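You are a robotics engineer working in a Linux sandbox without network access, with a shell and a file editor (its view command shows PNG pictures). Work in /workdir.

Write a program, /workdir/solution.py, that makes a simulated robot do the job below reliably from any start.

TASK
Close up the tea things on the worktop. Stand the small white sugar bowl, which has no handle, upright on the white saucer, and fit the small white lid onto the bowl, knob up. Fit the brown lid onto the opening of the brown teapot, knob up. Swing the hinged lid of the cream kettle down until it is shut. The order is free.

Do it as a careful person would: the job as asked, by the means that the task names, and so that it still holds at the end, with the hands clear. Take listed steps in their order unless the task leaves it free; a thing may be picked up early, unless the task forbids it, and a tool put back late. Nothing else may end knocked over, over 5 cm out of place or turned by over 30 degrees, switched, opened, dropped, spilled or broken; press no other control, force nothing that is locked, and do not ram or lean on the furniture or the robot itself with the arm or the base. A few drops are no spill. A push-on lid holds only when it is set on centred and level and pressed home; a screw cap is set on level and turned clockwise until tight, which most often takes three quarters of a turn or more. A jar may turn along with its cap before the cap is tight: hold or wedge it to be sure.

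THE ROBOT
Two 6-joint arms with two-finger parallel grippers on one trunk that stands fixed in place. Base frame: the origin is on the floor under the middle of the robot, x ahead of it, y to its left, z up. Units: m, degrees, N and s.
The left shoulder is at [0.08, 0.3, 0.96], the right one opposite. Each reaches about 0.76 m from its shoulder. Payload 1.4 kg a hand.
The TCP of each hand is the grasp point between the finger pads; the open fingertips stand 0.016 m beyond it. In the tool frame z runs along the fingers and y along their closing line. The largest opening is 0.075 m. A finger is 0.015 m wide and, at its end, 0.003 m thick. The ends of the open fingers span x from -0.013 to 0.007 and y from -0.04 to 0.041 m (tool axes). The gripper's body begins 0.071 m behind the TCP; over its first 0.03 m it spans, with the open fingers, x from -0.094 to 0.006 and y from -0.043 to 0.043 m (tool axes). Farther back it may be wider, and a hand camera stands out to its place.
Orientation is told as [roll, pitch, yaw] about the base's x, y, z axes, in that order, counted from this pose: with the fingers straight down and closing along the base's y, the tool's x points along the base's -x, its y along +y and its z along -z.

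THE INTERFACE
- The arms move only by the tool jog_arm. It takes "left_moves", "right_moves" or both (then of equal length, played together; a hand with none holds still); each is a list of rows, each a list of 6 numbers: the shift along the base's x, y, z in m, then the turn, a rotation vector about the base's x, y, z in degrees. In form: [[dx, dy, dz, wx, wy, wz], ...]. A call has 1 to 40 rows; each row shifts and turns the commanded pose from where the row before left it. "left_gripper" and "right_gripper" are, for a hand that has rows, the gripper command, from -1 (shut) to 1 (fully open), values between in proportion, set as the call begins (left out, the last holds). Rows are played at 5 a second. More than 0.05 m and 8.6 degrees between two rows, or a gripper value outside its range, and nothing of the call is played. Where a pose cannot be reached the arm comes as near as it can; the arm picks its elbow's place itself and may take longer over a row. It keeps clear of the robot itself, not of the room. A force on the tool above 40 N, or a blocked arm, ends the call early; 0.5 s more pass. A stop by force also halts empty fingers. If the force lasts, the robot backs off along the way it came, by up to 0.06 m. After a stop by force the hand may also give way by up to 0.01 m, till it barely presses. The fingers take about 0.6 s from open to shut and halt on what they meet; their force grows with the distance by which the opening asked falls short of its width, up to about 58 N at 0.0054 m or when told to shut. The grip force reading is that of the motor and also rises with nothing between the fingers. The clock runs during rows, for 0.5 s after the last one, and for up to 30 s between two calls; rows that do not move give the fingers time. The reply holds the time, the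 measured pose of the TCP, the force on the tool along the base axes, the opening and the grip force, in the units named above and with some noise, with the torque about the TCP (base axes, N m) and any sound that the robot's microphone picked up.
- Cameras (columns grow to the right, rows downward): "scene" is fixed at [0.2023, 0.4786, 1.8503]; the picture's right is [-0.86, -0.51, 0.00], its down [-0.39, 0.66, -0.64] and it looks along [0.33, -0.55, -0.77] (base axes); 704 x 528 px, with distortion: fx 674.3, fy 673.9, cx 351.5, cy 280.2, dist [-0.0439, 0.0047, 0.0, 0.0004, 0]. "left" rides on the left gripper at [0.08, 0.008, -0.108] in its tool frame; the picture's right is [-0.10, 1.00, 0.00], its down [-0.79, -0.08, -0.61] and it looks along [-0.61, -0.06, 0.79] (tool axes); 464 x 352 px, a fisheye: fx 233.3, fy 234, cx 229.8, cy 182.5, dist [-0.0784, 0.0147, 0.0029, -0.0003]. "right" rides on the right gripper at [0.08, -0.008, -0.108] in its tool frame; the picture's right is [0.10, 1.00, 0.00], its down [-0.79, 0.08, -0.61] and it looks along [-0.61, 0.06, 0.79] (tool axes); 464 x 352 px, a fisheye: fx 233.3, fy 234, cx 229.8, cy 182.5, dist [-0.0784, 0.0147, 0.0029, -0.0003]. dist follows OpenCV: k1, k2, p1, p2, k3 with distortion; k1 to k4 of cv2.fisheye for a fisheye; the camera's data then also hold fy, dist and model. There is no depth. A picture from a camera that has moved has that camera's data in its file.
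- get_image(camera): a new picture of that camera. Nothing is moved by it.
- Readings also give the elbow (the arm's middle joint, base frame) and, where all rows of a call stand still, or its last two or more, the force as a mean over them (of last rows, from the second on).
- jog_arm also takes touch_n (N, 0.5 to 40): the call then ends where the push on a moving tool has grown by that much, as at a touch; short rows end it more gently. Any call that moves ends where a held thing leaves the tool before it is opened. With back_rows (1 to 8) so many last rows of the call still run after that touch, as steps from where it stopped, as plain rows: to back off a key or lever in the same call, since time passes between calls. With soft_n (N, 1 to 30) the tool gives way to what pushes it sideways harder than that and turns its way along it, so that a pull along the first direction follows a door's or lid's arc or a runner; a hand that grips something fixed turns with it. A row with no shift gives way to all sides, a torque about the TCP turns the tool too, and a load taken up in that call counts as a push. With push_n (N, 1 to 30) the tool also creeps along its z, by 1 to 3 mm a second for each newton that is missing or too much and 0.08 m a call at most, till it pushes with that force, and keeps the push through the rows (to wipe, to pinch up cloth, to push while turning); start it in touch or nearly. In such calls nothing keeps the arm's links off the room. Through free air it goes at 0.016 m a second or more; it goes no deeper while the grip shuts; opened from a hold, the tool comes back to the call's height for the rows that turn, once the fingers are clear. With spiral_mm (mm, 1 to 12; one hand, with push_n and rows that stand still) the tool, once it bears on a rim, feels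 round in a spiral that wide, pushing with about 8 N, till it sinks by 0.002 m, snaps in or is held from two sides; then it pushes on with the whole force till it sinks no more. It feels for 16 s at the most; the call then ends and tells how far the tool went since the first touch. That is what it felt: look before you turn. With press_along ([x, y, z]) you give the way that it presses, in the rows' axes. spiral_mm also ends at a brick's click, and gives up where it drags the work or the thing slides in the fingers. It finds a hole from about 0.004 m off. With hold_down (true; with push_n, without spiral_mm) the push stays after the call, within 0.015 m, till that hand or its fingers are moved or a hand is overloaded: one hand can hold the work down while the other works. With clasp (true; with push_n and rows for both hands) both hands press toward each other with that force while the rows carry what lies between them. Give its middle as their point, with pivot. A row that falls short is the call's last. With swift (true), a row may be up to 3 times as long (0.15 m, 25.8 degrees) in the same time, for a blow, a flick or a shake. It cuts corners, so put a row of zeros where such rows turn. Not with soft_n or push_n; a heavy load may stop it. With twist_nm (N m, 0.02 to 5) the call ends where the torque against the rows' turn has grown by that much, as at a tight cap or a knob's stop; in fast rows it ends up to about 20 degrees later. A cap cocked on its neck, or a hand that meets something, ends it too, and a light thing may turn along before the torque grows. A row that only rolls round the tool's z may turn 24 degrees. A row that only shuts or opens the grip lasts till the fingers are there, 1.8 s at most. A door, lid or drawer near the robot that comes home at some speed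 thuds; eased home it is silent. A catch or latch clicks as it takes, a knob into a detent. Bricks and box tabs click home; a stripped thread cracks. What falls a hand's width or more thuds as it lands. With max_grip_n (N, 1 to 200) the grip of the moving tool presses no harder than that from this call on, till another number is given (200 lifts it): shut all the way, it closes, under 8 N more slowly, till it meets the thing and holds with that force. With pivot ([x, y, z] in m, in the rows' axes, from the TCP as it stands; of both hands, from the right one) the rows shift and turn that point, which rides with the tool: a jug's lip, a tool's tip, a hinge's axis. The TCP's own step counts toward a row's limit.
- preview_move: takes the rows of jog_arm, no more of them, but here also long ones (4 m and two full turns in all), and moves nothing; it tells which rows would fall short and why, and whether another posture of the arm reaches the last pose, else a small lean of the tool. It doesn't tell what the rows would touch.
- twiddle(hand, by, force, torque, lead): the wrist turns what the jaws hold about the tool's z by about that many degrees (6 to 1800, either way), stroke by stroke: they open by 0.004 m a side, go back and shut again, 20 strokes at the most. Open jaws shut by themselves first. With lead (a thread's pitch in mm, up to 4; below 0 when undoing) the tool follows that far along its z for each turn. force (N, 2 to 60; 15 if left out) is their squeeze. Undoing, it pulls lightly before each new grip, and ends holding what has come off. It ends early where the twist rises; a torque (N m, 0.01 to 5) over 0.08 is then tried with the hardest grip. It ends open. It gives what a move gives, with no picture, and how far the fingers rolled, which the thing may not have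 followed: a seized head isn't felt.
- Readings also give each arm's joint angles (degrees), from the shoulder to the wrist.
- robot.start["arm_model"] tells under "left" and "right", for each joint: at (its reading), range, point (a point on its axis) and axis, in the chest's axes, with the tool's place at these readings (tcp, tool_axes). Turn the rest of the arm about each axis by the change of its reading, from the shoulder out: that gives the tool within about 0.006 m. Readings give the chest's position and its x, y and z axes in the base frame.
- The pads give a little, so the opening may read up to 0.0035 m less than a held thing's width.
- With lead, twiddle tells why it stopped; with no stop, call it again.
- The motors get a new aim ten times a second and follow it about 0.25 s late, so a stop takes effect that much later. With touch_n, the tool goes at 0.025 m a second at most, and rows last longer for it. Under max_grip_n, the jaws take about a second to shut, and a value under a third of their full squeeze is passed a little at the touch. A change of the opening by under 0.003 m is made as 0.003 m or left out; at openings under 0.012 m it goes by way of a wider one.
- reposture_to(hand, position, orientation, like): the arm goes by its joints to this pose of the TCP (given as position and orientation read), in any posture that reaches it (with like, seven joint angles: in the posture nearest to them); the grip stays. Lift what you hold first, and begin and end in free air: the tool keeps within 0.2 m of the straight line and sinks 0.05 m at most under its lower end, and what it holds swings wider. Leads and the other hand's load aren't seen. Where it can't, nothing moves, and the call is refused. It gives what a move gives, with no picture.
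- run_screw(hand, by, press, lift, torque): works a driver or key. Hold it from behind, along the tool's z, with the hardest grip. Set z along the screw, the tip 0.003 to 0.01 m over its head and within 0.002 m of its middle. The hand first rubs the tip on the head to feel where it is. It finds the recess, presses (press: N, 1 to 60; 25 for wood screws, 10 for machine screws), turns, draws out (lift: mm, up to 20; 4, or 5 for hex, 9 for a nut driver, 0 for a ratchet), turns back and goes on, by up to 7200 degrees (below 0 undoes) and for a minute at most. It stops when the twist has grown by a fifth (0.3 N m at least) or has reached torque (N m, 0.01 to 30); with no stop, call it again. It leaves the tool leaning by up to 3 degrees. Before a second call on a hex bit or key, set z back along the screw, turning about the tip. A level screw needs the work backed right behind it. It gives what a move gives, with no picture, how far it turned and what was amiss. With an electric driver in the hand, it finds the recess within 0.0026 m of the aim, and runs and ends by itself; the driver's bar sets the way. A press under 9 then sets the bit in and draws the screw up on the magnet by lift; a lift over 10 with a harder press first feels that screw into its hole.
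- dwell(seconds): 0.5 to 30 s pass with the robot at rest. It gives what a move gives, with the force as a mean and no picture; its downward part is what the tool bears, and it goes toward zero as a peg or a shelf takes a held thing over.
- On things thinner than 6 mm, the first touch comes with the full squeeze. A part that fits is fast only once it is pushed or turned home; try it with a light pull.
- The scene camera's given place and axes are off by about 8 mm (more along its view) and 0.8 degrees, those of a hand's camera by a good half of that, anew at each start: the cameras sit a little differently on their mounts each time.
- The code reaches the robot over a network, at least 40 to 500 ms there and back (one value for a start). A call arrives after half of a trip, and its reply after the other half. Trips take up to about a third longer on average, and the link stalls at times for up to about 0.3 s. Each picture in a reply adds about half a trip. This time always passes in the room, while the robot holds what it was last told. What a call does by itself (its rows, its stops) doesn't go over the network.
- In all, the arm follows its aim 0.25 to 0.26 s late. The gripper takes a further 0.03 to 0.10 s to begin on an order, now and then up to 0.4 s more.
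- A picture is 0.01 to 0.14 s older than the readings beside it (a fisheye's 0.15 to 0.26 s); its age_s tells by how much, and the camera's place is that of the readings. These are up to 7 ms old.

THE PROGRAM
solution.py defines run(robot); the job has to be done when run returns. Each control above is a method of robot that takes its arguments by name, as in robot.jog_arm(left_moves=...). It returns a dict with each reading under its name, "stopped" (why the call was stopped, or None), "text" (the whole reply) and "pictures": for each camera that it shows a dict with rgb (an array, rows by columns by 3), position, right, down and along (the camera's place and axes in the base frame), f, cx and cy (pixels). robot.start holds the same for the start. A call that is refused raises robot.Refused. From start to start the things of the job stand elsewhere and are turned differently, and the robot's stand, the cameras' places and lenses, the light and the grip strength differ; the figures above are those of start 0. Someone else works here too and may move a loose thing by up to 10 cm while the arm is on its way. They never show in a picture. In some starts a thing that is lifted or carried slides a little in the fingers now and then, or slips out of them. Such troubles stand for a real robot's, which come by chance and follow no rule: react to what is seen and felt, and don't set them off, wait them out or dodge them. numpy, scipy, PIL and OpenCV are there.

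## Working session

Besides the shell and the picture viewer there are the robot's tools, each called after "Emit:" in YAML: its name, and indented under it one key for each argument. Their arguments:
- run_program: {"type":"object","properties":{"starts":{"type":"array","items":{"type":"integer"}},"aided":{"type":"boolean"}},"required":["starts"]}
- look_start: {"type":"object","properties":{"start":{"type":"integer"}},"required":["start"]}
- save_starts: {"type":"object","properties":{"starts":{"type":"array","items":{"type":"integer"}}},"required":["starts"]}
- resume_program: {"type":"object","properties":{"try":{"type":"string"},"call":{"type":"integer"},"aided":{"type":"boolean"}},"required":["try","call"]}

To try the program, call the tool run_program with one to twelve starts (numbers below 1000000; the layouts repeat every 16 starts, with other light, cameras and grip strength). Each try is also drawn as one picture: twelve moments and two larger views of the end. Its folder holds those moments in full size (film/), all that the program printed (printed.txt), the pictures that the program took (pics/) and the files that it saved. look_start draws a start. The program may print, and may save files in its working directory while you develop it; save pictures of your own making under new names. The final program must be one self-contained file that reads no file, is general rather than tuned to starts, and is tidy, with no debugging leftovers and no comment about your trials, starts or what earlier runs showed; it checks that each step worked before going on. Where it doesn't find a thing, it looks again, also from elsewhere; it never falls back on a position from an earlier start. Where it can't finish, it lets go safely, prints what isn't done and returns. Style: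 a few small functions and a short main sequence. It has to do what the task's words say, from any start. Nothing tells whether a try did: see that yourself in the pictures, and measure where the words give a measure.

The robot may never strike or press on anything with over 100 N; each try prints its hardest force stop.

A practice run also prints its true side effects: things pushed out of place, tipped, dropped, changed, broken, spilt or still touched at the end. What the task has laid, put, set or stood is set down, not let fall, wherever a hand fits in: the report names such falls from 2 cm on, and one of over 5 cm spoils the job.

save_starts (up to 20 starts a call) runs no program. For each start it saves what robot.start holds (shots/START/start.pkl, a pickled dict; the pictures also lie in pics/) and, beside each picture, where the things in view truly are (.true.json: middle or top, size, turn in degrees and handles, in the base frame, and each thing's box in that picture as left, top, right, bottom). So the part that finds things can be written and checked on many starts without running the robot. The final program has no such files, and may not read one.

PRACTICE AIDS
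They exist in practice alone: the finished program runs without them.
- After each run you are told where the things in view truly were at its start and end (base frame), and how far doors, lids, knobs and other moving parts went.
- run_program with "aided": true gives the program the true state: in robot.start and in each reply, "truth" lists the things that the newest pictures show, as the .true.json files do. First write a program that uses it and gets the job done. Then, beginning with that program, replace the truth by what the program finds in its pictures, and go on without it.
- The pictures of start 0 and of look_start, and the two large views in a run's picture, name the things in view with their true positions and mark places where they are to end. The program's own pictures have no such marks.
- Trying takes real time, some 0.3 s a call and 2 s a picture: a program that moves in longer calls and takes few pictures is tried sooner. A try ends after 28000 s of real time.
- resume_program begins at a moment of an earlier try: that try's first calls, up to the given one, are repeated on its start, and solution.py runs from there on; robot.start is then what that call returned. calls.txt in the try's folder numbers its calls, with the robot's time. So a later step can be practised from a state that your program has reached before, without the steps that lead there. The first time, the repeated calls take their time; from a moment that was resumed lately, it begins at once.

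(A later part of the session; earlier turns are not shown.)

```bash
cd /workdir && cat p3_hand.py p4_job.py
```

```text
STILL = [[0.0] * 6]


class Setback(Exception):
    """A step did not go as planned."""


class Hand:
    """Moves one arm to true poses, allowing for the errors and the lag of its joints."""

    FRICTION = np.radians([0.2, 0.35, 0.45, 0.35, 0.1, 0.1])
    STIFFNESS = np.array([75, 75, 75, 10, 10, 10])

    def __init__(self, robot, world, side):
        self.robot, self.world, self.side, self.arm = robot, world, side, world.arms[side]
        self.reading, self.heard_click, self.trail = robot.start, False, []
        self.aim, self.goal, self.offsets, self.lag = self.joints, self.pose(), np.zeros(6), np.zeros(6)

    @property
    def joints(self):
        return self.arm.read_joints(self.reading)

    @property
    def opening(self):
        return self.reading[self.side + "_gripper_width"]

    @property
    def load(self):
        """Name of the thing that this hand is taken to hold, if any."""
        return next((name for name, hold in self.world.held.items() if hold[0] == self.side), None)

    def pose(self):
        return self.world.true_pose(self.side, self.joints, read_pose(self.reading, self.side))

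    def view(self):
        picture = self.robot.get_image(camera=self.side)["pictures"][self.side]
        return View(self.side, picture, self.joints, self.opening)

    def jog(self, rows, **options):
        """Play rows of jog_arm; returns why they were not played to the end, if so."""
        for first in range(0, len(rows), 40):
            try:
                self.reading = self.robot.jog_arm(**{self.side + "_moves": rows[first:first + 40]}, **options)
                trouble = self.reading["stopped"] or ("out of reach" in self.reading["text"] and "out of reach")
                self.heard_click |= "click" in self.reading["text"]
            except self.robot.Refused as refusal:
                trouble = f"refused: {refusal}"
            if trouble:
                self.aim = self.joints
                return trouble
        return None

    def grip(self, opening):
        self.jog(STILL * 4, **{self.side + "_gripper": 2 * opening / FULL_OPENING - 1})

    def rows_to(self, joints, step):
        """Rows that take the commanded pose in a straight line to that of these joints.

        No joint turns fast, since the soft arm would go on moving long after its motors.
        """
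        joints = np.clip(joints, self.arm.low + DEG, self.arm.high - DEG)
        start, end = self.arm.pose(self.aim), self.arm.pose(joints)
        shift, turning = (end - start)[:3, 3], turn_between(start, end)
        angle = max(np.linalg.norm(turning), np.abs(joints - self.aim).max())
        count = int(max(np.linalg.norm(shift), angle / 4) / step) + 1
        self.aim = joints
        return [(np.r_[shift, np.degrees(turning)] / count).tolist()] * count

    def lead(self, joints, force):
        """How far the soft joints must be led ahead for the tool to bear an upward force."""
        return force * self.arm.slopes(joints)[:, 2] / self.STIFFNESS

    def move(self, goals, step, lag=None):
        """Go through true poses in straight lines, so far in each row."""
        solutions = [self.arm.solve(goal) for goal in goals]
        if any(joints is None for joints in solutions):
            raise Setback("out of reach")
        self.goal, self.offsets = goals[-1], self.world.value(self.side + " joints")
        rows, before = [], self.joints + self.offsets
        for joints in solutions:
            expected = self.FRICTION * np.tanh((joints - before) / DEG) + self.lead(joints, WEIGHT.get(self.load, 0))
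            self.lag, before = expected if lag is None else lag, joints
            rows += self.rows_to(joints - self.offsets + self.lag, step)
        if trouble := self.jog(rows + STILL * 3):
            raise Setback(trouble)

    def travel(self, *goals, step=0.025):
        """Move through free air. Where the arm comes to rest tells where it is truly aimed."""
        self.move(goals, step)
        self.aim = self.aim + 0.6 * (self.joints + self.lag - self.aim)

    def nudge(self, goal):
        """A short, slow move that makes up for how far the last one fell short."""
        now = self.arm.pose(self.joints + self.offsets) @ inverse(self.arm.pose(self.joints))
        short = self.arm.step_toward(self.joints, now @ read_pose(self.reading, self.side), self.goal, 0.02)
        self.move([goal], 0.005, np.clip(self.lag + 0.8 * short, -3 * DEG, 3 * DEG))

    def press_down(self, joints, force):
        """Bear down for a moment from this posture, and come back to it."""
        lead = self.lead(joints, -force)
        shares = np.r_[np.linspace(0, 1, 11), 1, 1, 1, np.linspace(1, 0, 9)]
        if self.jog([row for share in shares for row in self.rows_to(joints + share * lead, 0.033)]):
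            self.jog(self.rows_to(joints, 0.01))


class Workplace:
    """The two hands and the cameras, and the ways to look for things with them."""

    def __init__(self, robot):
        self.robot, self.latched = robot, False
        self.world = World({side: Arm(robot.start, side) for side in SIDES})
        self.hands = [Hand(robot, self.world, side) for side in SIDES]

    def look(self, hand=None, target=None):
        """Take a picture with a hand's camera, or with the scene's, and learn from it."""
        view = hand.view() if hand else View("scene", self.robot.get_image(camera="scene")["pictures"]["scene"])
        self.world.prepare(view)
        view.seen = self.world.observe(view, target)
        return view

    def sees(self, hand, name):
        return name in self.look(hand, name).seen

    def survey(self):
        """Check on everything from above and through the hands' cameras, and find what is lost."""
        world, views = self.world, [self.look()]
        if not world.known:
            for name in CLEAREST_FIRST[:-1]:
                world.search(views, name)
        for number, witnesses in enumerate((2, 2, 1)):
            for hand in self.hands:
                hand.travel(overview(hand, number))
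                views.insert(-1, self.look(hand))
                hand.travel(rest(hand))
            if number == 0:
                world.known &= set().union(*(view.seen for view in views))
            if all([name in world.known or world.search(views, name, witnesses) for name in CLEAREST_FIRST]):
                break

    def follow(self, hand, name):
        """Look at a thing; if it is not where it was, find it again nearby."""
        if not self.sees(hand, name):
            nearby = [tile for tile in WORKTOP_TILES if miss(tile, self.world.place(name))[0] < 0.2]
            if not self.world.search([self.look(hand), self.look()], name, places=nearby):
                raise Setback(f"lost sight of the {name}")


def rest(hand):
    *place, pitch = REST[hand.side]
    return hand.arm.pointing_at(place, pitch * DEG)


def overview(hand, number=0):
    *place, pitch = OVERVIEWS[hand.side][number]
    return hand.arm.pointing_at(place, pitch * DEG)


def close_in(hand, goal, point, stages, all_well):
    """Bring a point of the tool to its goal by stages, looking after every move.

    A stage is a distance still to go and how far the point may be off there, sideways and in
    height. Returns False as soon as a look shows that something is amiss.
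    """
    for distance, sideways, upward in stages:
        for number in range(12):
            hand.nudge(goal(distance))
            if not all_well():
                return False
            off, high = miss(apply(hand.pose(), point()), apply(goal(distance), point()))
            if max(off / sideways, abs(high) / upward) < max(1, number / 5):
                break
        else:
            raise Setback("the hand does not get to its goal")
    return True


def grip_point(world, hand, name, pose):
    """Where to pinch a thing in a pose: a lid's knob, or the freer side of the bowl's rim."""
    radius, height = PINCH[name]
    sideways = turn(hand.arm.heading(world.place(name)) * UP)[:, 1]
    room = [min((np.linalg.norm(world.place(name) + sign * radius * sideways - world.place(other))
                 for other in world.known & {KETTLE, TEAPOT}), default=1) for sign in (1, -1)]
    radius *= 1 if room[0] > room[1] else -1
    middle = apply(pose, height * UP)
    heading = hand.arm.heading(middle) + np.arcsin(radius / miss(middle, hand.arm.points[0])[0])
    return middle + radius * turn(heading * UP)[:, 1]


def carrying_pitch(world, hand, name):
    """The least forward pitch of the fingers with which a hand gets a thing to its seat."""
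    ends = [grip_point(world, hand, name, pose) for pose in (world.pose(name), frame(world.seat(name)))]
    top = max(end[2] for end in ends) + HOVER
    return hand.arm.least_pitch(*ends, *(np.r_[end[:2], top] for end in ends))


def come_down_on(shop, hand, name):
    """Bring the open fingers round a thing; if it is moved meanwhile, back off and return False."""
    world, pitch = shop.world, carrying_pitch(shop.world, hand, name)
    if pitch > 66 * DEG:
        raise Setback(f"the {name} or its place is out of reach")

    def above(height):
        place = grip_point(world, hand, name, world.pose(name)) + height * UP
        return hand.arm.pointing_at(place, pitch) @ frame(-PAD)

    entry = above(HOVER) @ frame(-0.035 * UP)
    hand.travel(entry)
    stages = [(0.035, 0.006, 0.01), (0.018, 0.004, 0.006), (0.006, 0.003, 0.006), (0, 0.002, 0.002)]
    if shop.sees(hand, name) and close_in(hand, above, lambda: PAD, stages, lambda: shop.sees(hand, name)):
        return True
    hand.travel(entry)
    return False


def pick_up(shop, hand, name):
    hand.travel(overview(hand))
    hand.grip(0.032 if name == BOWL else 0.045)
    for _ in range(4):
        shop.follow(hand, name)
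        if come_down_on(shop, hand, name):
            break
    else:
        raise Setback(f"the {name} keeps moving")
    hand.grip(0)
    hand.trail = [hand.pose()]
    shop.world.assume_held(name, hand.side, hand.pose())
    check_hold(shop, hand)


def check_hold(shop, hand, target=None):
    """See that the load is still between the fingers, and how; tells whether the target shows."""
    if hand.opening < 0.002:
        raise Setback("there is nothing between the fingers")
    return target in shop.look(hand, target).seen


def foot(hand):
    """Where the held thing's foot is."""
    return apply(hand.pose(), hand.world.place(hand.load))


def holding_at(hand, place):
    """Tool pose that has the held thing upright at a place, or as nearly so as the arm can."""
    held = hand.world.pose(hand.load)
    up = held[:3, 2]
    ahead = unit(UP - up[2] * up)
    axes = level = np.array([ahead, np.cross(up, ahead), up])
    for _ in range(3):
        axes = turn(hand.arm.heading(place - axes @ held[:3, 3]) * UP) @ level
    for extra in np.radians(range(12)):
        tipped = turn(-extra * axes[:, 1]) @ axes
        pose = frame(place - tipped @ held[:3, 3], tipped)
        if hand.arm.reaches(pose, elbow=14 * DEG):
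            break
    return pose


def carry(shop, hand, place):
    """Lift the held thing clear of what lies on its way, and take it over a place."""
    world, name, start = shop.world, hand.load, foot(hand)
    way = np.linspace(start, place, 20)[:, :2]
    tops = [world.place(other)[2] + PROFILE[other][:, 1].max() + 0.022
            for other in set(PROFILE) - {name, KETTLE, KETTLE_LID}
            if np.linalg.norm(way - world.place(other)[:2], axis=1).min() < RADIUS[name] + RADIUS[other] + 0.01]
    level = max(place[2] + HOVER, *tops, WORKTOP_HEIGHT + 0.045)
    for goal in ([*start[:2], level], [*place[:2], level]):
        hand.travel(holding_at(hand, np.array(goal)), step=0.012)
        hand.trail.append(hand.goal)
        check_hold(shop, hand)


def lower_onto_seat(shop, hand, name):
    """Lower the held thing, centring it on the way; tells whether it has come to sit."""
    world, base = shop.world, SEAT[name][0]

    def above(height):
        return holding_at(hand, world.seat(name) + height * UP)

    def all_well():
        return check_hold(shop, hand, base)

    stages = [(0.028, 0.003, 0.01), (0.016, 0.0025 if name == BOWL else 0.0013, 0.005)]
    if not (all_well() and close_in(hand, above, lambda: world.place(name), stages, all_well)):
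        return False
    for _ in range(3):
        hand.nudge(above(-0.003))
        all_well()
        off, high = miss(foot(hand), world.seat(name))
        if high < 0.0025:
            return off < PLAY[name]
    return False


def set_down(shop, hand, name):
    for _ in range(4):
        carry(shop, hand, shop.world.seat(name))
        if lower_onto_seat(shop, hand, name):
            return let_go(shop, hand)
        hand.travel(hand.trail[-1], step=0.012)
        shop.follow(hand, SEAT[name][0])
    raise Setback(f"the {name} would not sit")


def let_go(shop, hand):
    """Open the fingers, draw them back and see how the thing has come to rest."""
    name, place = hand.load, foot(hand)
    hand.grip(hand.opening + 0.02)
    shop.world.assume_standing(name, place, 0.003)
    for distance in (0.035, 0.03):
        hand.travel(hand.pose() @ frame(-distance * UP), step=0.008)
        shop.look(hand, name)


def put_on(shop, name):
    """Put a loose thing on its seat, with the hand that gets at both places best."""
    world = shop.world
    hand = min(shop.hands, key=lambda hand: (carrying_pitch(world, hand, name),
                                             np.linalg.norm(hand.arm.points[0] - world.place(name))))
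    pick_up(shop, hand, name)
    set_down(shop, hand, name)


def tip_kettle_lid(shop, hand):
    """Sweep the side of the shut fingers along the lid's arc, till it drops onto its catch."""
    world = shop.world

    def beside(angle, gap, back=0.0):
        lid = world.kettle_lid_pose(world.value(KETTLE_LID)[0], angle)
        near = np.sign(lid[:3, 1] @ (hand.arm.points[0] - lid[:3, 3]))
        place = apply(lid, np.array([-0.018, near * (0.046 + back), 0.011 + gap]))
        return hand.arm.pointing_at(place, hand.arm.least_pitch(place))

    for back in (0.14, 0.06):
        hand.travel(beside(world.value(KETTLE_LID)[1], 0.025, back))
        if not shop.look(hand, KETTLE_LID).seen & {KETTLE, KETTLE_LID}:
            raise Setback("the kettle is not where it was")
    hand.grip(0)
    bearing, angle = world.value(KETTLE_LID)
    hand.travel(beside(angle, 0.025))
    hand.travel(*(beside(part, 0.003) for part in np.linspace(angle, 15 * DEG, 7)), step=0.008)
    hand.travel(beside(15 * DEG, 0.01, 0.06), step=0.015)
    world.assume(KETTLE_LID, [bearing, 3 * DEG], [2 * DEG, 2 * DEG])


def latch_kettle_lid(shop, hand):
    """Take the lid by its knob, so that the fingers cannot slide off, and press till it clicks."""
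    world = shop.world

    def knob():
        return apply(world.pose(KETTLE_LID), KNOB_FOOT + KNOB_HEIGHT * UP)

    def at_knob(distance):
        pose = hand.arm.pointing_at(knob(), pitch) @ frame(-PAD - distance * UP)
        return raised(pose, min(0.02, distance / 3))

    pitch = hand.arm.least_pitch(knob()) - 2 * DEG
    hand.grip(0.05)
    hand.travel(at_knob(0.08))
    if not shop.sees(hand, KETTLE_LID):
        raise Setback("the kettle's lid has not come down")
    stages = [(0.04, 0.01, 0.01), (0.018, 0.005, 0.005), (0, 0.004, 0.003)]
    close_in(hand, at_knob, lambda: PAD, stages, lambda: shop.look(hand))
    hand.grip(0)
    joints = hand.joints
    for force in (5, 8, 11, 14, 18, 23, 30):
        if hand.opening > 0.015 and not hand.heard_click:
            hand.press_down(joints, force)
    shop.latched = hand.heard_click
    hand.grip(0.05)
    hand.travel(at_knob(0.03), at_knob(0.08), step=0.01)
    world.assume(KETTLE_LID, [world.value(KETTLE_LID)[0], 0 if shop.latched else 2 * DEG], 2 * DEG)
    if not shop.latched:
        raise Setback("the kettle's lid has not clicked")


def shut_kettle(shop, lid):
    """Shut the lid with the hand on the side of its hinge."""
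    bearing, angle = shop.world.value(lid)
    hand = max(shop.hands, key=lambda hand: turn(bearing * UP)[:, 0] @ hand.arm.points[0])
    hand.heard_click = False
    hand.travel(overview(hand))
    if angle > 12 * DEG:
        tip_kettle_lid(shop, hand)
    latch_kettle_lid(shop, hand)


def rise(hand):
    """From wherever it starts, take a hand up to its resting place."""
    x, y, z = hand.pose()[:3, 3]
    if z < 1.0:
        hand.travel(hand.arm.pointing_at(np.array([x - 0.03, y, 1.03]), 20 * DEG))
    hand.travel(rest(hand))


def withdraw(shop, hand):
    """Set what a hand still holds back where it came from, and take the hand out of the way."""
    if hand.load and hand.opening > 0.002:
        hand.travel(*hand.trail[::-1], raised(hand.trail[0], -0.003), step=0.01)
        let_go(shop, hand)
    if name := hand.load:
        shop.world.assume_standing(name, foot(hand), 0.03)
        shop.world.known.discard(name)
    if np.linalg.norm((hand.pose() - rest(hand))[:3, 3]) > 0.04:
        hand.grip(max(hand.opening, 0.03))
        back = hand.pose() @ frame(-0.03 * UP)
        hand.travel(back, raised(back, max(0, 1.06 - back[2, 3])), overview(hand), rest(hand))
        hand.grip(FULL_OPENING)


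def is_found(world, name):
    """Whether both a lid or the bowl and the thing that it goes on are known."""
    return {name, KETTLE if name == KETTLE_LID else SEAT[name][0]} <= world.known


def is_done(shop, name):
    """Whether the kettle's lid is latched, or a loose thing rests level and centred on its seat."""
    world = shop.world
    if name == KETTLE_LID:
        return shop.latched and world.value(name)[1] < 6 * DEG
    if name in world.held or not is_found(world, name):
        return False
    off, high = miss(world.place(name), world.seat(name))
    tilt = np.arccos(min(1, world.pose(name)[:3, 2] @ world.pose(SEAT[name][0])[:3, 2]))
    return off < PLAY[name] and abs(high) < 0.0025 and tilt < 3 * DEG


def next_step(shop, tries_left):
    """The first thing that is still to be done and can be tried now, if any."""
    return next((name for name, left in tries_left.items()
                 if left and is_found(shop.world, name) and not is_done(shop, name)
                 and (name != WHITE_LID or is_done(shop, BOWL))), None)


def attempt(step, *arguments):
    """Run a step; tells whether it went as planned."""
    try:
        step(*arguments)
    except Setback as reason:
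        print(f"Setback in {step.__name__}: {reason}")
        return False
    return True


def run(robot):
    shop = Workplace(robot)
    tries_left = dict.fromkeys((KETTLE_LID, BROWN_LID, BOWL, WHITE_LID), 4)
    for hand in shop.hands:
        attempt(rise, hand)
    attempt(shop.survey)
    while name := next_step(shop, tries_left):
        tries_left[name] -= 1
        if not attempt(shut_kettle if name == KETTLE_LID else put_on, shop, name):
            shop.world.known.discard(name)
        for hand in shop.hands:
            attempt(withdraw, shop, hand)
        attempt(shop.survey)
    not_done = [name for name in tries_left if not is_done(shop, name)]
    print("Not done: " + ", ".join(not_done) if not_done else "All done.")
```

```bash
cd /workdir && cat dev.py sm.sh tr.sh build.sh show.py; W=190 ./tr.sh 023_start9 "held brown" | head -90
```

```text
# ---- development hooks (not part of the final program) ----
import pickle, traceback, time, sys
np.set_printoptions(precision=1, suppress=True, linewidth=200)
_TN = {'sugar bowl': BOWL, 'saucer': SAUCER, 'sugar bowl lid': WHITE_LID, 'teapot lid': BROWN_LID, 'teapot': TEAPOT}
_HALF = {BOWL: .0323, SAUCER: .0087, WHITE_LID: .018, BROWN_LID: .020, TEAPOT: .059}
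_LOG, _MOVES, _F, _S = [], [], open('trace.txt', 'w'), {'n': 0, 'truth': [], 'pics': 0, 'T': {}}
def _say(*a): print(*a, file=_F, flush=True)
def _who():
    return '<'.join([f.name for f in traceback.extract_stack()[::-1] if f.filename.endswith('solution.py') and not f.name.startswith(('_', '<')) and f.name not in ('jog', 'move', 'run', 'view', 'look', 'close_in', 'all_well', 'sees', 'check_hold', 'attempt', 'put_on', 'shut_kettle')][:2])
def _foot(t):
    n = _TN[t['name']]; p = np.array(t['centre']) - _HALF[n] * UP
    return p + (.003 * turn(t['yaw'] * DEG * UP)[:, 0] if n == TEAPOT else 0)
class _Robot:
    def __init__(self, robot): self.r, self.start, self.Refused = robot, robot.start, robot.Refused
    def __getattr__(self, name):
        def _call(**k):
            r = getattr(self.r, name)(**k); _S['n'] += 1
            if name == 'get_image':
                _S['truth'] = r.get('truth', []); _S['pics'] += 1
                for t in _S['truth']:
                    if t['name'] in _TN:
                        n = _TN[t['name']]; o = _S['T'].get(n); _S['T'][n] = t
                        if o and n not in _S['W'].held and (np.linalg.norm(np.subtract(o['centre'], t['centre'])) > .006 or abs(o['tilt'] - t['tilt']) > 6): _say('   TRUE-MOVED', n, o['centre'], '->', t['centre'], 'tilt', t['tilt'])
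            elif name != 'preview_move':
                s = 'left' if 'left_moves' in k else 'right' if 'right_moves' in k else k.get('hand', 'left'); extra = [l for l in r['text'].split('\n') if not l.startswith(('left_', 'right_', 'chest', 'time_s', 'left joints', 'right joints', 'stops so far'))]
                _say(f"#{_S['n']} t{r['time_s']:.0f} {s[0]} {_who()} p", (np.array(r[s + '_position']) * 1000).round().astype(int), 'o', np.array(r[s + '_orientation']).round().astype(int), f"w{r[s + '_gripper_width'] * 1000:.1f}", r['stopped'] or '', *extra)
            return r
        return _call
def _rel(W, n, P):
    T = _S['T']; b = SEAT[n][0]
    return [n, 'to seat', (P[:3, 3] - W.seat(n)) * 1000, 'tilt', P[:2, 2] / DEG,
            *(['TRUE', ((_foot(T[n]) - _foot(T[b]) - SEAT[n][1] * UP) * 1000).round().astype(int), T[n]['tilt']] if n in T and b in T else [])]
_look = Workplace.look
def _look2(self, hand=None, target=None):
    _S['W'] = W = self.world; before = dict(state0=W.state.copy(), spread0=W.spread.copy()); view = _look(self, hand, target)
    _say(f"   look{len(_LOG)} {view.camera[0]}", *[f"{n[:3] if n != KETTLE_LID else 'kl'}{'+' if n in view.seen else '-'}{v[0] * 100:.0f},{v[1] * 100:.0f}" + (f">{v[2] * 100:.0f}" if v[2] is not None else '') for n, v in W.notes.items() if v and v[0]],
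         *([f'klid {W.value(KETTLE_LID) / DEG}', [t['now'] for t in _S['truth'] if t['name'] == 'kettle lid']] if 'kettle' in _who() else []), *([f'miss {(hand.pose() - hand.goal)[:3, 3] * 1000}'] if hand else []))
    for n in W.held:
        if hand and W.held[n][0] == hand.side: _say('      held', *_rel(W, n, hand.pose() @ W.pose(n)), 'inhand', W.value(n)[:3] * 1000, W.value(n)[3:] / DEG)
    _LOG.append(dict(camera=view.camera, picture=view.picture, joints=view.joints, opening=view.opening, state=W.state.copy(), spread=W.spread.copy(), known=set(W.known), held=dict(W.held), seen=view.seen, truth=_S['truth'], who=_who(), target=target, wood=dict(W.wood), **before))
    return view
Workplace.look = _look2
_search = World.search
def _search2(self, views, name, *a, **k):
    r = _search(self, views, name, *a, **k)
    _say('   SEARCH', len(views), name, r, [((a * 100).round().astype(int).tolist(), (c * (1000 if name != KETTLE_LID else 1 / DEG)).round().astype(int).tolist()) for a, c in sorted(self.tried, key=lambda n: -n[0].sum())[:4]]); return r
World.search = _search2
_move = Hand.move
def _move2(self, goals, step, lag=None):
    q0 = self.joints; _move(self, goals, step, lag)
    _MOVES.append(dict(side=self.side, q0=q0, q=self.joints, cmd=self.aim, lag=self.lag, step=step, n=len(goals), held=[n for n in self.world.held if self.world.held[n][0] == self.side], who=_who()))
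Hand.move = _move2
_letgo = let_go
def let_go(shop, hand):
    name = hand.load; _letgo(shop, hand); _say('   LEFT', *_rel(shop.world, name, shop.world.pose(name)))
_survey = Workplace.survey
def _survey2(self, *a):
    _survey(self, *a); W = self.world; _say('   SURVEYED done:', [n for n in (KETTLE_LID, *SEAT) if is_done(self, n)], 'unknown:', set(PROFILE) - W.known)
Workplace.survey = _survey2; _survey2.__name__ = 'survey'
_init = Setback.__init__
def _init2(self, *a): _say('!! SETBACK', *a, _who()); _init(self, *a)
Setback.__init__ = _init2
_run = run
def run(robot):
    t0 = time.process_time()
    try: _run(_Robot(robot))
    except Exception: _say(traceback.format_exc()); print(traceback.format_exc()[-300:])
    for n in SEAT: _say('FINAL', *_rel(_S['W'], n, _S['W'].pose(n)))
    pickle.dump((robot.start, _LOG), open('log.pkl', 'wb')); pickle.dump(_MOVES, open('moves.pkl', 'wb')); print('pics', _S['pics'], 'cpu', round(time.process_time() - t0))
#!/bin/bash
# sm.sh RUNPREFIX : summary of the runs
for r in /workdir/runs/$1*; do echo "== $(basename $r)"; grep -h 'SETBACK\|TRUE-MOVED\|FINAL\|Error\|heard\|unknown: {' $r/trace.txt | sed 's/  */ /g; s/\[ /[/g; s/; the commanded pose is now the measured one//; s/to seat//' | cut -c1-${W:-150}; done
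#!/bin/bash
# tr.sh RUN [from-line-pattern]
f=$(ls -d /workdir/runs/$1*|head -1)/trace.txt
grep -v '^ *File\|^    [~a-z_]\|^ *[~^][~^]*$' $f | sed -n "/${2:-.}/,\$p" | sed 's/<put_on//; s/  */ /g; s/\[ /[/g' | cut -c1-${W:-200}
#!/bin/bash
cd /workdir
if [ "$1" = dev ]; then cat p1_shapes.py p2_see.py p3_hand.py p4_job.py dev.py > solution.py
else cat p1_shapes.py p2_see.py p3_hand.py p4_job.py | grep -v '# DEV$' > solution.py; fi
python -m py_compile solution.py
# show.py RUN idx:names ...   names: s b w t r(brown lid) k l(kettle lid) f ; '-' = whole picture; trailing '.' = no dots
exec(open('off.py').read())
N=dict(s=SAUCER,b=BOWL,w=WHITE_LID,t=TEAPOT,r=BROWN_LID,k=KETTLE,l=KETTLE_LID,f=FINGERS); ims=[]
for a in sys.argv[1:]:
    if ':' not in a: st,L,W=load_log(a); continue
    i,n=a.split(':'); v=restore(W,L[int(i)])
    if n=='-': im=cv2.resize(overlay(W,v),(600,450),interpolation=cv2.INTER_AREA); cv2.putText(im,a,(5,20),0,.6,(255,255,0),2); ims.append(im)
    else: ims.append(zoom(W,v,[N[c] for c in n.strip('.')],dots='.' not in n,label=a))
montage(ims,3 if len(ims)!=4 else 2)
 held brown lid to seat [-215.3 -102.4 -108.5] tilt [-0.6 -0.4] TRUE [-219 -98 -108] 0 inhand [-0. 0.9 -0.2] [0.3 -0.6]
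#73 t172 r travel<carry p [411 -329 1090] o [0 -46 -4] w19.0 
 look23 r sau+71,96 sug+59,88 tea+53,88 bro+38,86 ket+53,84 kl+48,92 miss [0.4 0. 5.3]
 held brown lid to seat [-215. -102.7 40.6] tilt [-0.8 -0. ] TRUE [-217 -98 41] 1 inhand [-0.5 0.8 0. ] [0.2 -0.5]
#75 t179 r travel<carry p [629 -232 1073] o [0 -46 7] w19.0 
 look24 r sug+31,48>48 tea+60,81 bro+57,94 ket+50,66>68 kl+42,89 miss [6.1 5.1 -4.1]
 held brown lid to seat [2.8 1.5 31. ] tilt [-1.5 0.5] TRUE [0 2 24] 1 inhand [-0.5 0.9 0.1] [-0.3 -0.7]
 look25 r sug+20,0>60 tea-31,16>31 bro+55,90 ket+33,44>36 kl-3,0 miss [5.8 5.7 -4.1]
 held brown lid to seat [2.5 2.3 30.9] tilt [-1.3 0.6] TRUE [-2 1 17] 1 inhand [-0.5 0.9 0. ] [-0.4 -0.5]
#78 t182 r travel<set_down p [626 -237 1071] o [0 -46 7] w18.9 
 look26 r sug+43,53>60 tea-29,18>30 bro+52,94 ket+34,45>43 kl-4,0 miss [1.9 2. -6. ]
 held brown lid to seat [-1.5 -1.1 28.9] tilt [-0.8 0.5] TRUE [-4 -1 20] 1 inhand [-0.4 0.9 -0. ] [-0.4 -0.6]
 look27 r sug+42,59>58 tea-31,19>31 bro+68,94 ket+37,48>37 kl-6,0 miss [1.6 2.2 -5.7]
 held brown lid to seat [-1.5 -0.6 29.2] tilt [-0.9 0.5] TRUE [-4 -1 20] 1 inhand [-0.4 0.9 -0. ] [-0.4 -0.6]
 look28 s sau+94,95 sug+20,26>96 whi+84,98 tea+56,52>52 ket+65,76 kl+68,75
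 SEARCH 2 teapot True [([31, 6], [640, -214, 910]), ([30, 4], [640, -216, 910]), ([12, 6], [652, -208, 910])]
#82 t186 r travel<carry p [624 -237 1076] o [0 -46 6] w18.9 
 look29 r sug+23,25>61 tea-33,18>29 bro+62,93 ket+35,54>39 kl-5,0 miss [-1.4 1. -0.9]
 held brown lid to seat [-2.8 -0.8 34.1] tilt [-0.8 0. ] TRUE [-7 -1 25] 1 inhand [-0.3 0.9 -0. ] [-0.4 -0.6]
#84 t188 r travel<carry p [625 -237 1082] o [0 -46 6] w18.9 
 look30 r sug+40,56>53 tea-34,18>37 bro+58,94 ket+33,59>48 kl-5,0 miss [-2.6 -0.4 3.8]
 held brown lid to seat [-2.4 0. 38.8] tilt [-1. -0.1] TRUE [-7 -1 31] 0 inhand [-0.4 0.9 -0. ] [-0.4 -0.7]
 look31 r sug+43,57>57 tea-37,22>37 bro+65,94 ket+33,60>52 kl-6,0 miss [-2.7 -0.4 3.7]
 held brown lid to seat [-2.4 0.2 38.7] tilt [-1. -0.2] TRUE [-7 -1 31] 0 inhand [-0.4 0.9 -0. ] [-0.4 -0.7]
#87 t190 r travel<set_down p [626 -237 1083] o [0 -47 6] w18.9 
 look32 r sug+37,45>49 tea-34,24>28 bro+63,95 ket+34,58>49 kl-5,0 miss [-0.8 -0.6 5.5]
 held brown lid to seat [-0. 0.3 40.6] tilt [-1.5 -0.4] TRUE [-4 0 33] 0 inhand [-0.4 0.9 0. ] [-0.3 -0.7]
 look33 r sug+38,49>51 tea-34,23>34 bro+58,94 ket+34,59>47 kl-4,0 miss [-0.8 -0.8 5.5]
 held brown lid to seat [0. 0.3 40.6] tilt [-1.5 -0.4] TRUE [-4 0 33] 0 inhand [-0.4 0.9 0. ] [-0.3 -0.7]
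 look34 s sau+95,95 sug+20,0>95 whi+84,98 tea+57,58>57 ket+65,77 kl+68,77
 SEARCH 2 teapot True [([33, 6], [640, -216, 910]), ([33, 5], [640, -217, 910]), ([14, 6], [651, -208, 910])]
#91 t194 r travel<carry p [627 -237 1083] o [0 -48 6] w18.9 
 look35 r sug-22,18>49 tea-35,28>34 bro+48,95 ket+36,61>50 kl-4,0 miss [0.1 0.1 4.3]
 held brown lid to seat [1.1 1.7 39.4] tilt [-1.9 -0.5] TRUE [-4 0 31] 1 inhand [-0.4 0.9 -0. ] [-0.4 -0.6]
#93 t196 r travel<carry p [626 -237 1068] o [0 -45 5] w18.9 
 look36 r sug+27,26>64 tea-30,22>27 bro+52,89 ket+38,58>48 kl-3,0 miss [-0.1 0.8 -11.4]
 held brown lid to seat [-1.1 0.8 23.3] tilt [0.8 0. ] TRUE [-5 -1 15] 2 inhand [-0.3 0.9 -0.1] [-0.5 -0.6]
 look37 r sug+42,65>59 tea-32,21>38 bro+62,90 ket+37,58>42 kl-4,0 miss [-0.2 0.8 -11.6]
 held brown lid to seat [-1.1 0.9 23.1] tilt [0.8 0.1] TRUE [-5 -1 15] 2 inhand [-0.3 0.9 -0.1] [-0.5 -0.6]
#96 t198 r travel<set_down p [627 -238 1073] o [0 -46 5] w18.9 
 look38 r sug+41,54>52 tea-34,24>26 bro+52,91 ket+38,53>40 kl-2,0 miss [0.2 -0.1 -7.1]
 held brown lid to seat [0.1 0.3 27.7] tilt [-0.3 -0.1] TRUE [-4 -1 21] 1 inhand [-0.3 0.9 -0.1] [-0.5 -0.5]
 look39 r sug+38,55>53 tea-34,25>19 bro+62,92 ket+37,53>48 kl-3,0 miss [0.2 0. -7.5]
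 held brown lid to seat [0.1 0.5 27.4] tilt [-0.2 -0.1] TRUE [-4 -1 21] 1 inhand [-0.3 0.9 -0.1] [-0.5 -0.5]
 look40 s sau+95,96 sug+20,27>94 whi+84,98 tea+57,53>52 ket+65,76 kl+67,79
 SEARCH 2 teapot True [([30, 6], [640, -215, 910]), ([30, 4], [639, -217, 910]), ([22, 8], [642, -214, 910])]
#100 t202 r travel<carry p [627 -238 1085] o [0 -47 5] w18.9 
 look41 r sug-20,22>45 tea-39,35>30 bro+59,94 ket+42,61>46 kl-8,0 miss [0.7 0.1 5.2]
 held brown lid to seat [1.2 0.4 40.3] tilt [-1.6 -0.4] TRUE [-3 -1 33] 1 inhand [-0.4 0.9 -0.1] [-0.4 -0.5]
#102 t204 r travel<carry p [627 -238 1082] o [0 -47 6] w18.9 
 look42 r sug-24,17>47 tea-37,32>19 bro+63,95 ket+40,61>47 kl-6,0 miss [0.1 0.3 2.1]
 held brown lid to seat [0.4 0.4 37.1] tilt [-1.4 -0.4] TRUE [-4 -2 30] 1 inhand [-0.4 0.9 -0. ] [-0.4 -0.6]
 look43 r sug-24,16>52 tea-37,29>22 bro+61,95 ket+37,61>46 kl-5,0 miss [0. 0.2 2.1]
 held brown lid to seat [0.4 0.5 37.2] tilt [-1.4 -0.4] TRUE [-4 -2 30] 1 inhand [-0.4 0.9 -0. ] [-0.4 -0.6]
#105 t207 r travel<set_down p [627 -237 1080] o [0 -47 6] w18.9 
 look44 r sug-22,28>51 tea-44,30>19 bro+56,94 ket+38,58>45 kl-4,0 miss [-0.1 0.1 0.3]
 held brown lid to seat [0.2 0.4 35.4] tilt [-1.3 -0.4] TRUE [-4 -2 29] 1 inhand [-0.4 0.9 -0. ] [-0.4 -0.6]
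 look45 r sug-24,27>50 tea-43,29>17 bro+55,95 ket+37,59>51 kl-4,0 miss [-0.1 -0. 0.4]
 held brown lid to seat [0.2 0.3 35.5] tilt [-1.3 -0.4] TRUE [-4 -2 29] 1 inhand [-0.4 0.9 -0. ] [-0.4 -0.6]
 look46 s sau+95,96 sug+85,95 whi+84,98 tea+58,54>54 ket+65,78 kl+68,73
 SEARCH 2 teapot True [([32, 4], [639, -217, 910]), ([31, 4], [639, -216, 910]), ([14, 7], [649, -207, 910])]
!! SETBACK the brown lid would not sit set_down
#109 t218 r travel<withdraw p [418 -330 1090] o [-2 -46 -4] w18.9 
#110 t222 r travel<withdraw p [407 -332 944] o [-1 -46 -5] w18.9 
#111 t224 r grip<let_go p [410 -333 946] o [-1 -47 -5] w38.9 
#112 t226 r travel<let_go p [380 -330 964] o [-1 -47 -4] w38.9 
 TRUE-MOVED brown lid [0.628, -0.235, 1.067] -> [0.411, -0.335, 0.93] tilt 0
 look47 r sau+76,79 sug+42,81 whi+22,44>51 tea+65,94 ket+54,80 kl-0,0 miss [-2.5 -2.3 -3.8]
#114 t228 r travel<let_go p [356 -327 982] o [-1 -46 -4] w38.9 
 look48 r sau+82,85 sug+43,79 whi+57,84 tea+55,93 ket+54,78 kl+28,93 miss [0.1 0.6 -2. ]
 LEFT brown lid to seat [-217.2 -104.2 -105.7] tilt [0. 0.] TRUE [-221 -102 -108] 0
#116 t230 r grip<withdraw p [357 -327 982] o [-1 -46 -4] w38.9 
#117 t234 r travel<withdraw p [290 -318 1097] o [0 -28 -4] w38.9 
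#118 t236 r grip<withdraw p [290 -318 1097] o [0 -28 -5] w75.0 
 look49 s sau+95,95 sug+85,96 whi+84,98 tea+68,66>66 ket+65,77 kl+68,74
#120 t240 l travel<survey p [334 191 1106] o [-2 -34 -23] w74.6 
 look50 l sau+95,95 sug+65,89 whi+86,89 tea+48,83 ket+51,81 kl+84,83 miss [1.3 4.8 2. ]
#122 t244 l travel<survey p [252 495 1082] o [-2 -35 45] w74.6 
#123 t246 r travel<survey p [322 -249 1094] o [0 -28 11] w75.0 
 look51 r sau+96,94 sug+68,91 whi+89,86 tea+72,86 ket+40,64>63 miss [-0.3 0.5 0.4]
#125 t249 r travel<survey p [292 -317 1092] o [0 -28 -5] w75.0 
 SEARCH 3 brown lid True [([70, 61, 58], [421, -324, 910]), ([70, 61, 58], [422, -324, 910]), ([70, 60, 58], [421, -324, 910]), ([70, 60, 58], [421, -324, 910])]
 SURVEYED done: ['kettle lid'] unknown: set()
#126 t254 r travel<pick_up p [323 -249 1096] o [0 -28 11] w75.0 
#127 t256 r grip<pick_up p [323 -248 1096] o [0 -28 11] w44.9 
 look52 r sau+96,95 sug+68,83 whi+89,83 tea+64,83 bro+74,83 ket-29,39>0 miss [1.3 1.1 2.3]
#129 t259 r travel<come_down_on p [376 -331 997] o [0 -48 -6] w44.9 
 look53 r sau+90,90 sug+45,81 whi+36,52>53 tea+61,91 bro+63,85 ket+52,81 kl+29,95 miss [-2.7 -0.1 -1. ]
#131 t262 r nudge<come_down_on p [406 -333 976] o [0 -48 -6] w44.9 
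 look54 r sau+77,68>78 sug+43,78 tea+56,91 bro+62,85 ket+52,82 kl-20,0 miss [-0.6 -0.4 -0.4]
```

```bash
cd /workdir && cat off.py && python show.py 023_start9 23:- 24:- 25:- 30:- 24:rt 25:rt
```

```text
import pickle,glob,time,json,sys
exec(open('p1_shapes.py').read()); exec(open('p2_see.py').read())
np.set_printoptions(precision=2,suppress=True,linewidth=190)
TN={'sugar bowl':BOWL,'saucer':SAUCER,'sugar bowl lid':WHITE_LID,'teapot lid':BROWN_LID,'teapot':TEAPOT}
def truth(things):
    T={TN[t['name']]:np.r_[t['centre'][:2],t['foot_top_z'][0]] for t in things if t['name'] in TN}
    for t in things:
        if t['name']=='kettle lid': T[KETTLE]=np.r_[t['pivot'][:2],.91]-[0,HINGE_RADIUS,0]
    return T
def overlay(world,view,names=None,S=2,state=None):
    im=cv2.resize(view.picture['rgb'],None,fx=S,fy=S,interpolation=cv2.INTER_CUBIC).copy()
    for n in names or [t for t in world.things() if world.in_sight(view,t)]+(['fingers'] if view.camera in SIDES else []):
        for u in world.marks(view,n,world.state if state is None else state)[1]: cv2.circle(im,tuple(np.round((u+.5)*S-.5).astype(int).tolist()),1,(0,255,0),-1)
    return im[::-1,::-1] if view.camera in SIDES else im
def montage(ims,cols,path='v/a.png'):
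    ims=list(ims); h=max(i.shape[0] for i in ims); w=max(i.shape[1] for i in ims)
    ims=[np.pad(i,((0,h-i.shape[0]),(0,w-i.shape[1]),(0,0))) for i in ims]
    while len(ims)%cols: ims.append(ims[0]*0)
    cv2.imwrite(path,np.vstack([np.hstack(ims[i:i+cols]) for i in range(0,len(ims),cols)])[:,:,::-1])
def load_run(path):
    st,log=pickle.load(open(path+'/log.pkl','rb'))
    arms={k:Arm(st,k) for k in SIDES}; out=[]; last=st
    for k,side,p,R,r in log:
        if k=='jog': last=r
        else:
            for cam,pic in r['pictures'].items():
                v=View(cam,pic,*( (arms[cam].read_joints(last),last[cam+'_gripper_width']) if cam in SIDES else ()))
                v.truth=r.get('truth',[]); v.reading=last; out.append(v)
    return st,arms,out
def crop(W,v,n,size=450,state=None,pad=1.25,gamma=.8):
    state=W.state if state is None else state
    px=W.marks(v,n,state)[1]; c=(px.min(0)+px.max(0))/2; h=np.ptp(px,axis=0).max()/2*pad; S=size/2/h
    M=np.array([[S,0,size/2-S*c[0]],[0,S,size/2-S*c[1]]]); im=cv2.warpAffine(v.picture['rgb'],M,(size,size),flags=cv2.INTER_CUBIC)
    im=(255*(im/255.)**gamma).astype(np.uint8)
    for u in px: cv2.circle(im,tuple(np.round(M@[*u,1]).astype(int).tolist()),1,(0,255,0),-1)
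    return im[::-1,::-1] if v.camera in SIDES else im
def load_log(run):
    st,L=pickle.load(open(glob.glob(f'runs/{run}*/log.pkl')[0],'rb')); return st,L,World({k:Arm(st,k) for k in SIDES})
def restore(W,e):
    W.state,W.spread,W.known,W.held,W.wood=e['state'].copy(),e['spread'].copy(),set(e['known']),dict(e['held']),dict(e['wood']); W.aligned=set(SIDES)
    v=View(e['camera'],e['picture'],e['joints'],e['opening']); v.rate_colours(W.wood[v.camera])
    if v.camera in SIDES: v.mask_fingers(W.in_camera(v,[FINGERS],W.state)[0])
    return v
def zoom(W,v,names,size=(600,450),pad=1.3,gamma=.7,dots=True,label=''):
    px=np.vstack([W.marks(v,n,W.state)[1] for n in names]); 
    if len(px)<3: px=np.array([[0,0],v.rgb.shape[1::-1]])
    c=(px.min(0)+px.max(0))/2; S=min(np.array(size)/(np.ptp(px,axis=0)*pad+10))
    M=np.array([[S,0,size[0]/2-S*c[0]],[0,S,size[1]/2-S*c[1]]]); im=cv2.warpAffine(v.picture['rgb'],M,size,flags=cv2.INTER_CUBIC)
    im=(255*(im/255.)**gamma).astype(np.uint8)
    for k,n in enumerate(names if dots else []):
        for u in W.marks(v,n,W.state)[1]: cv2.circle(im,tuple(np.round(M@[*u,1]).astype(int).tolist()),1,[(0,255,0),(0,200,255),(255,0,255)][k%3],-1)
    im=(im[::-1,::-1] if v.camera in SIDES else im).copy(); cv2.putText(im,label,(5,20),0,.6,(255,255,0),2); return im
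```

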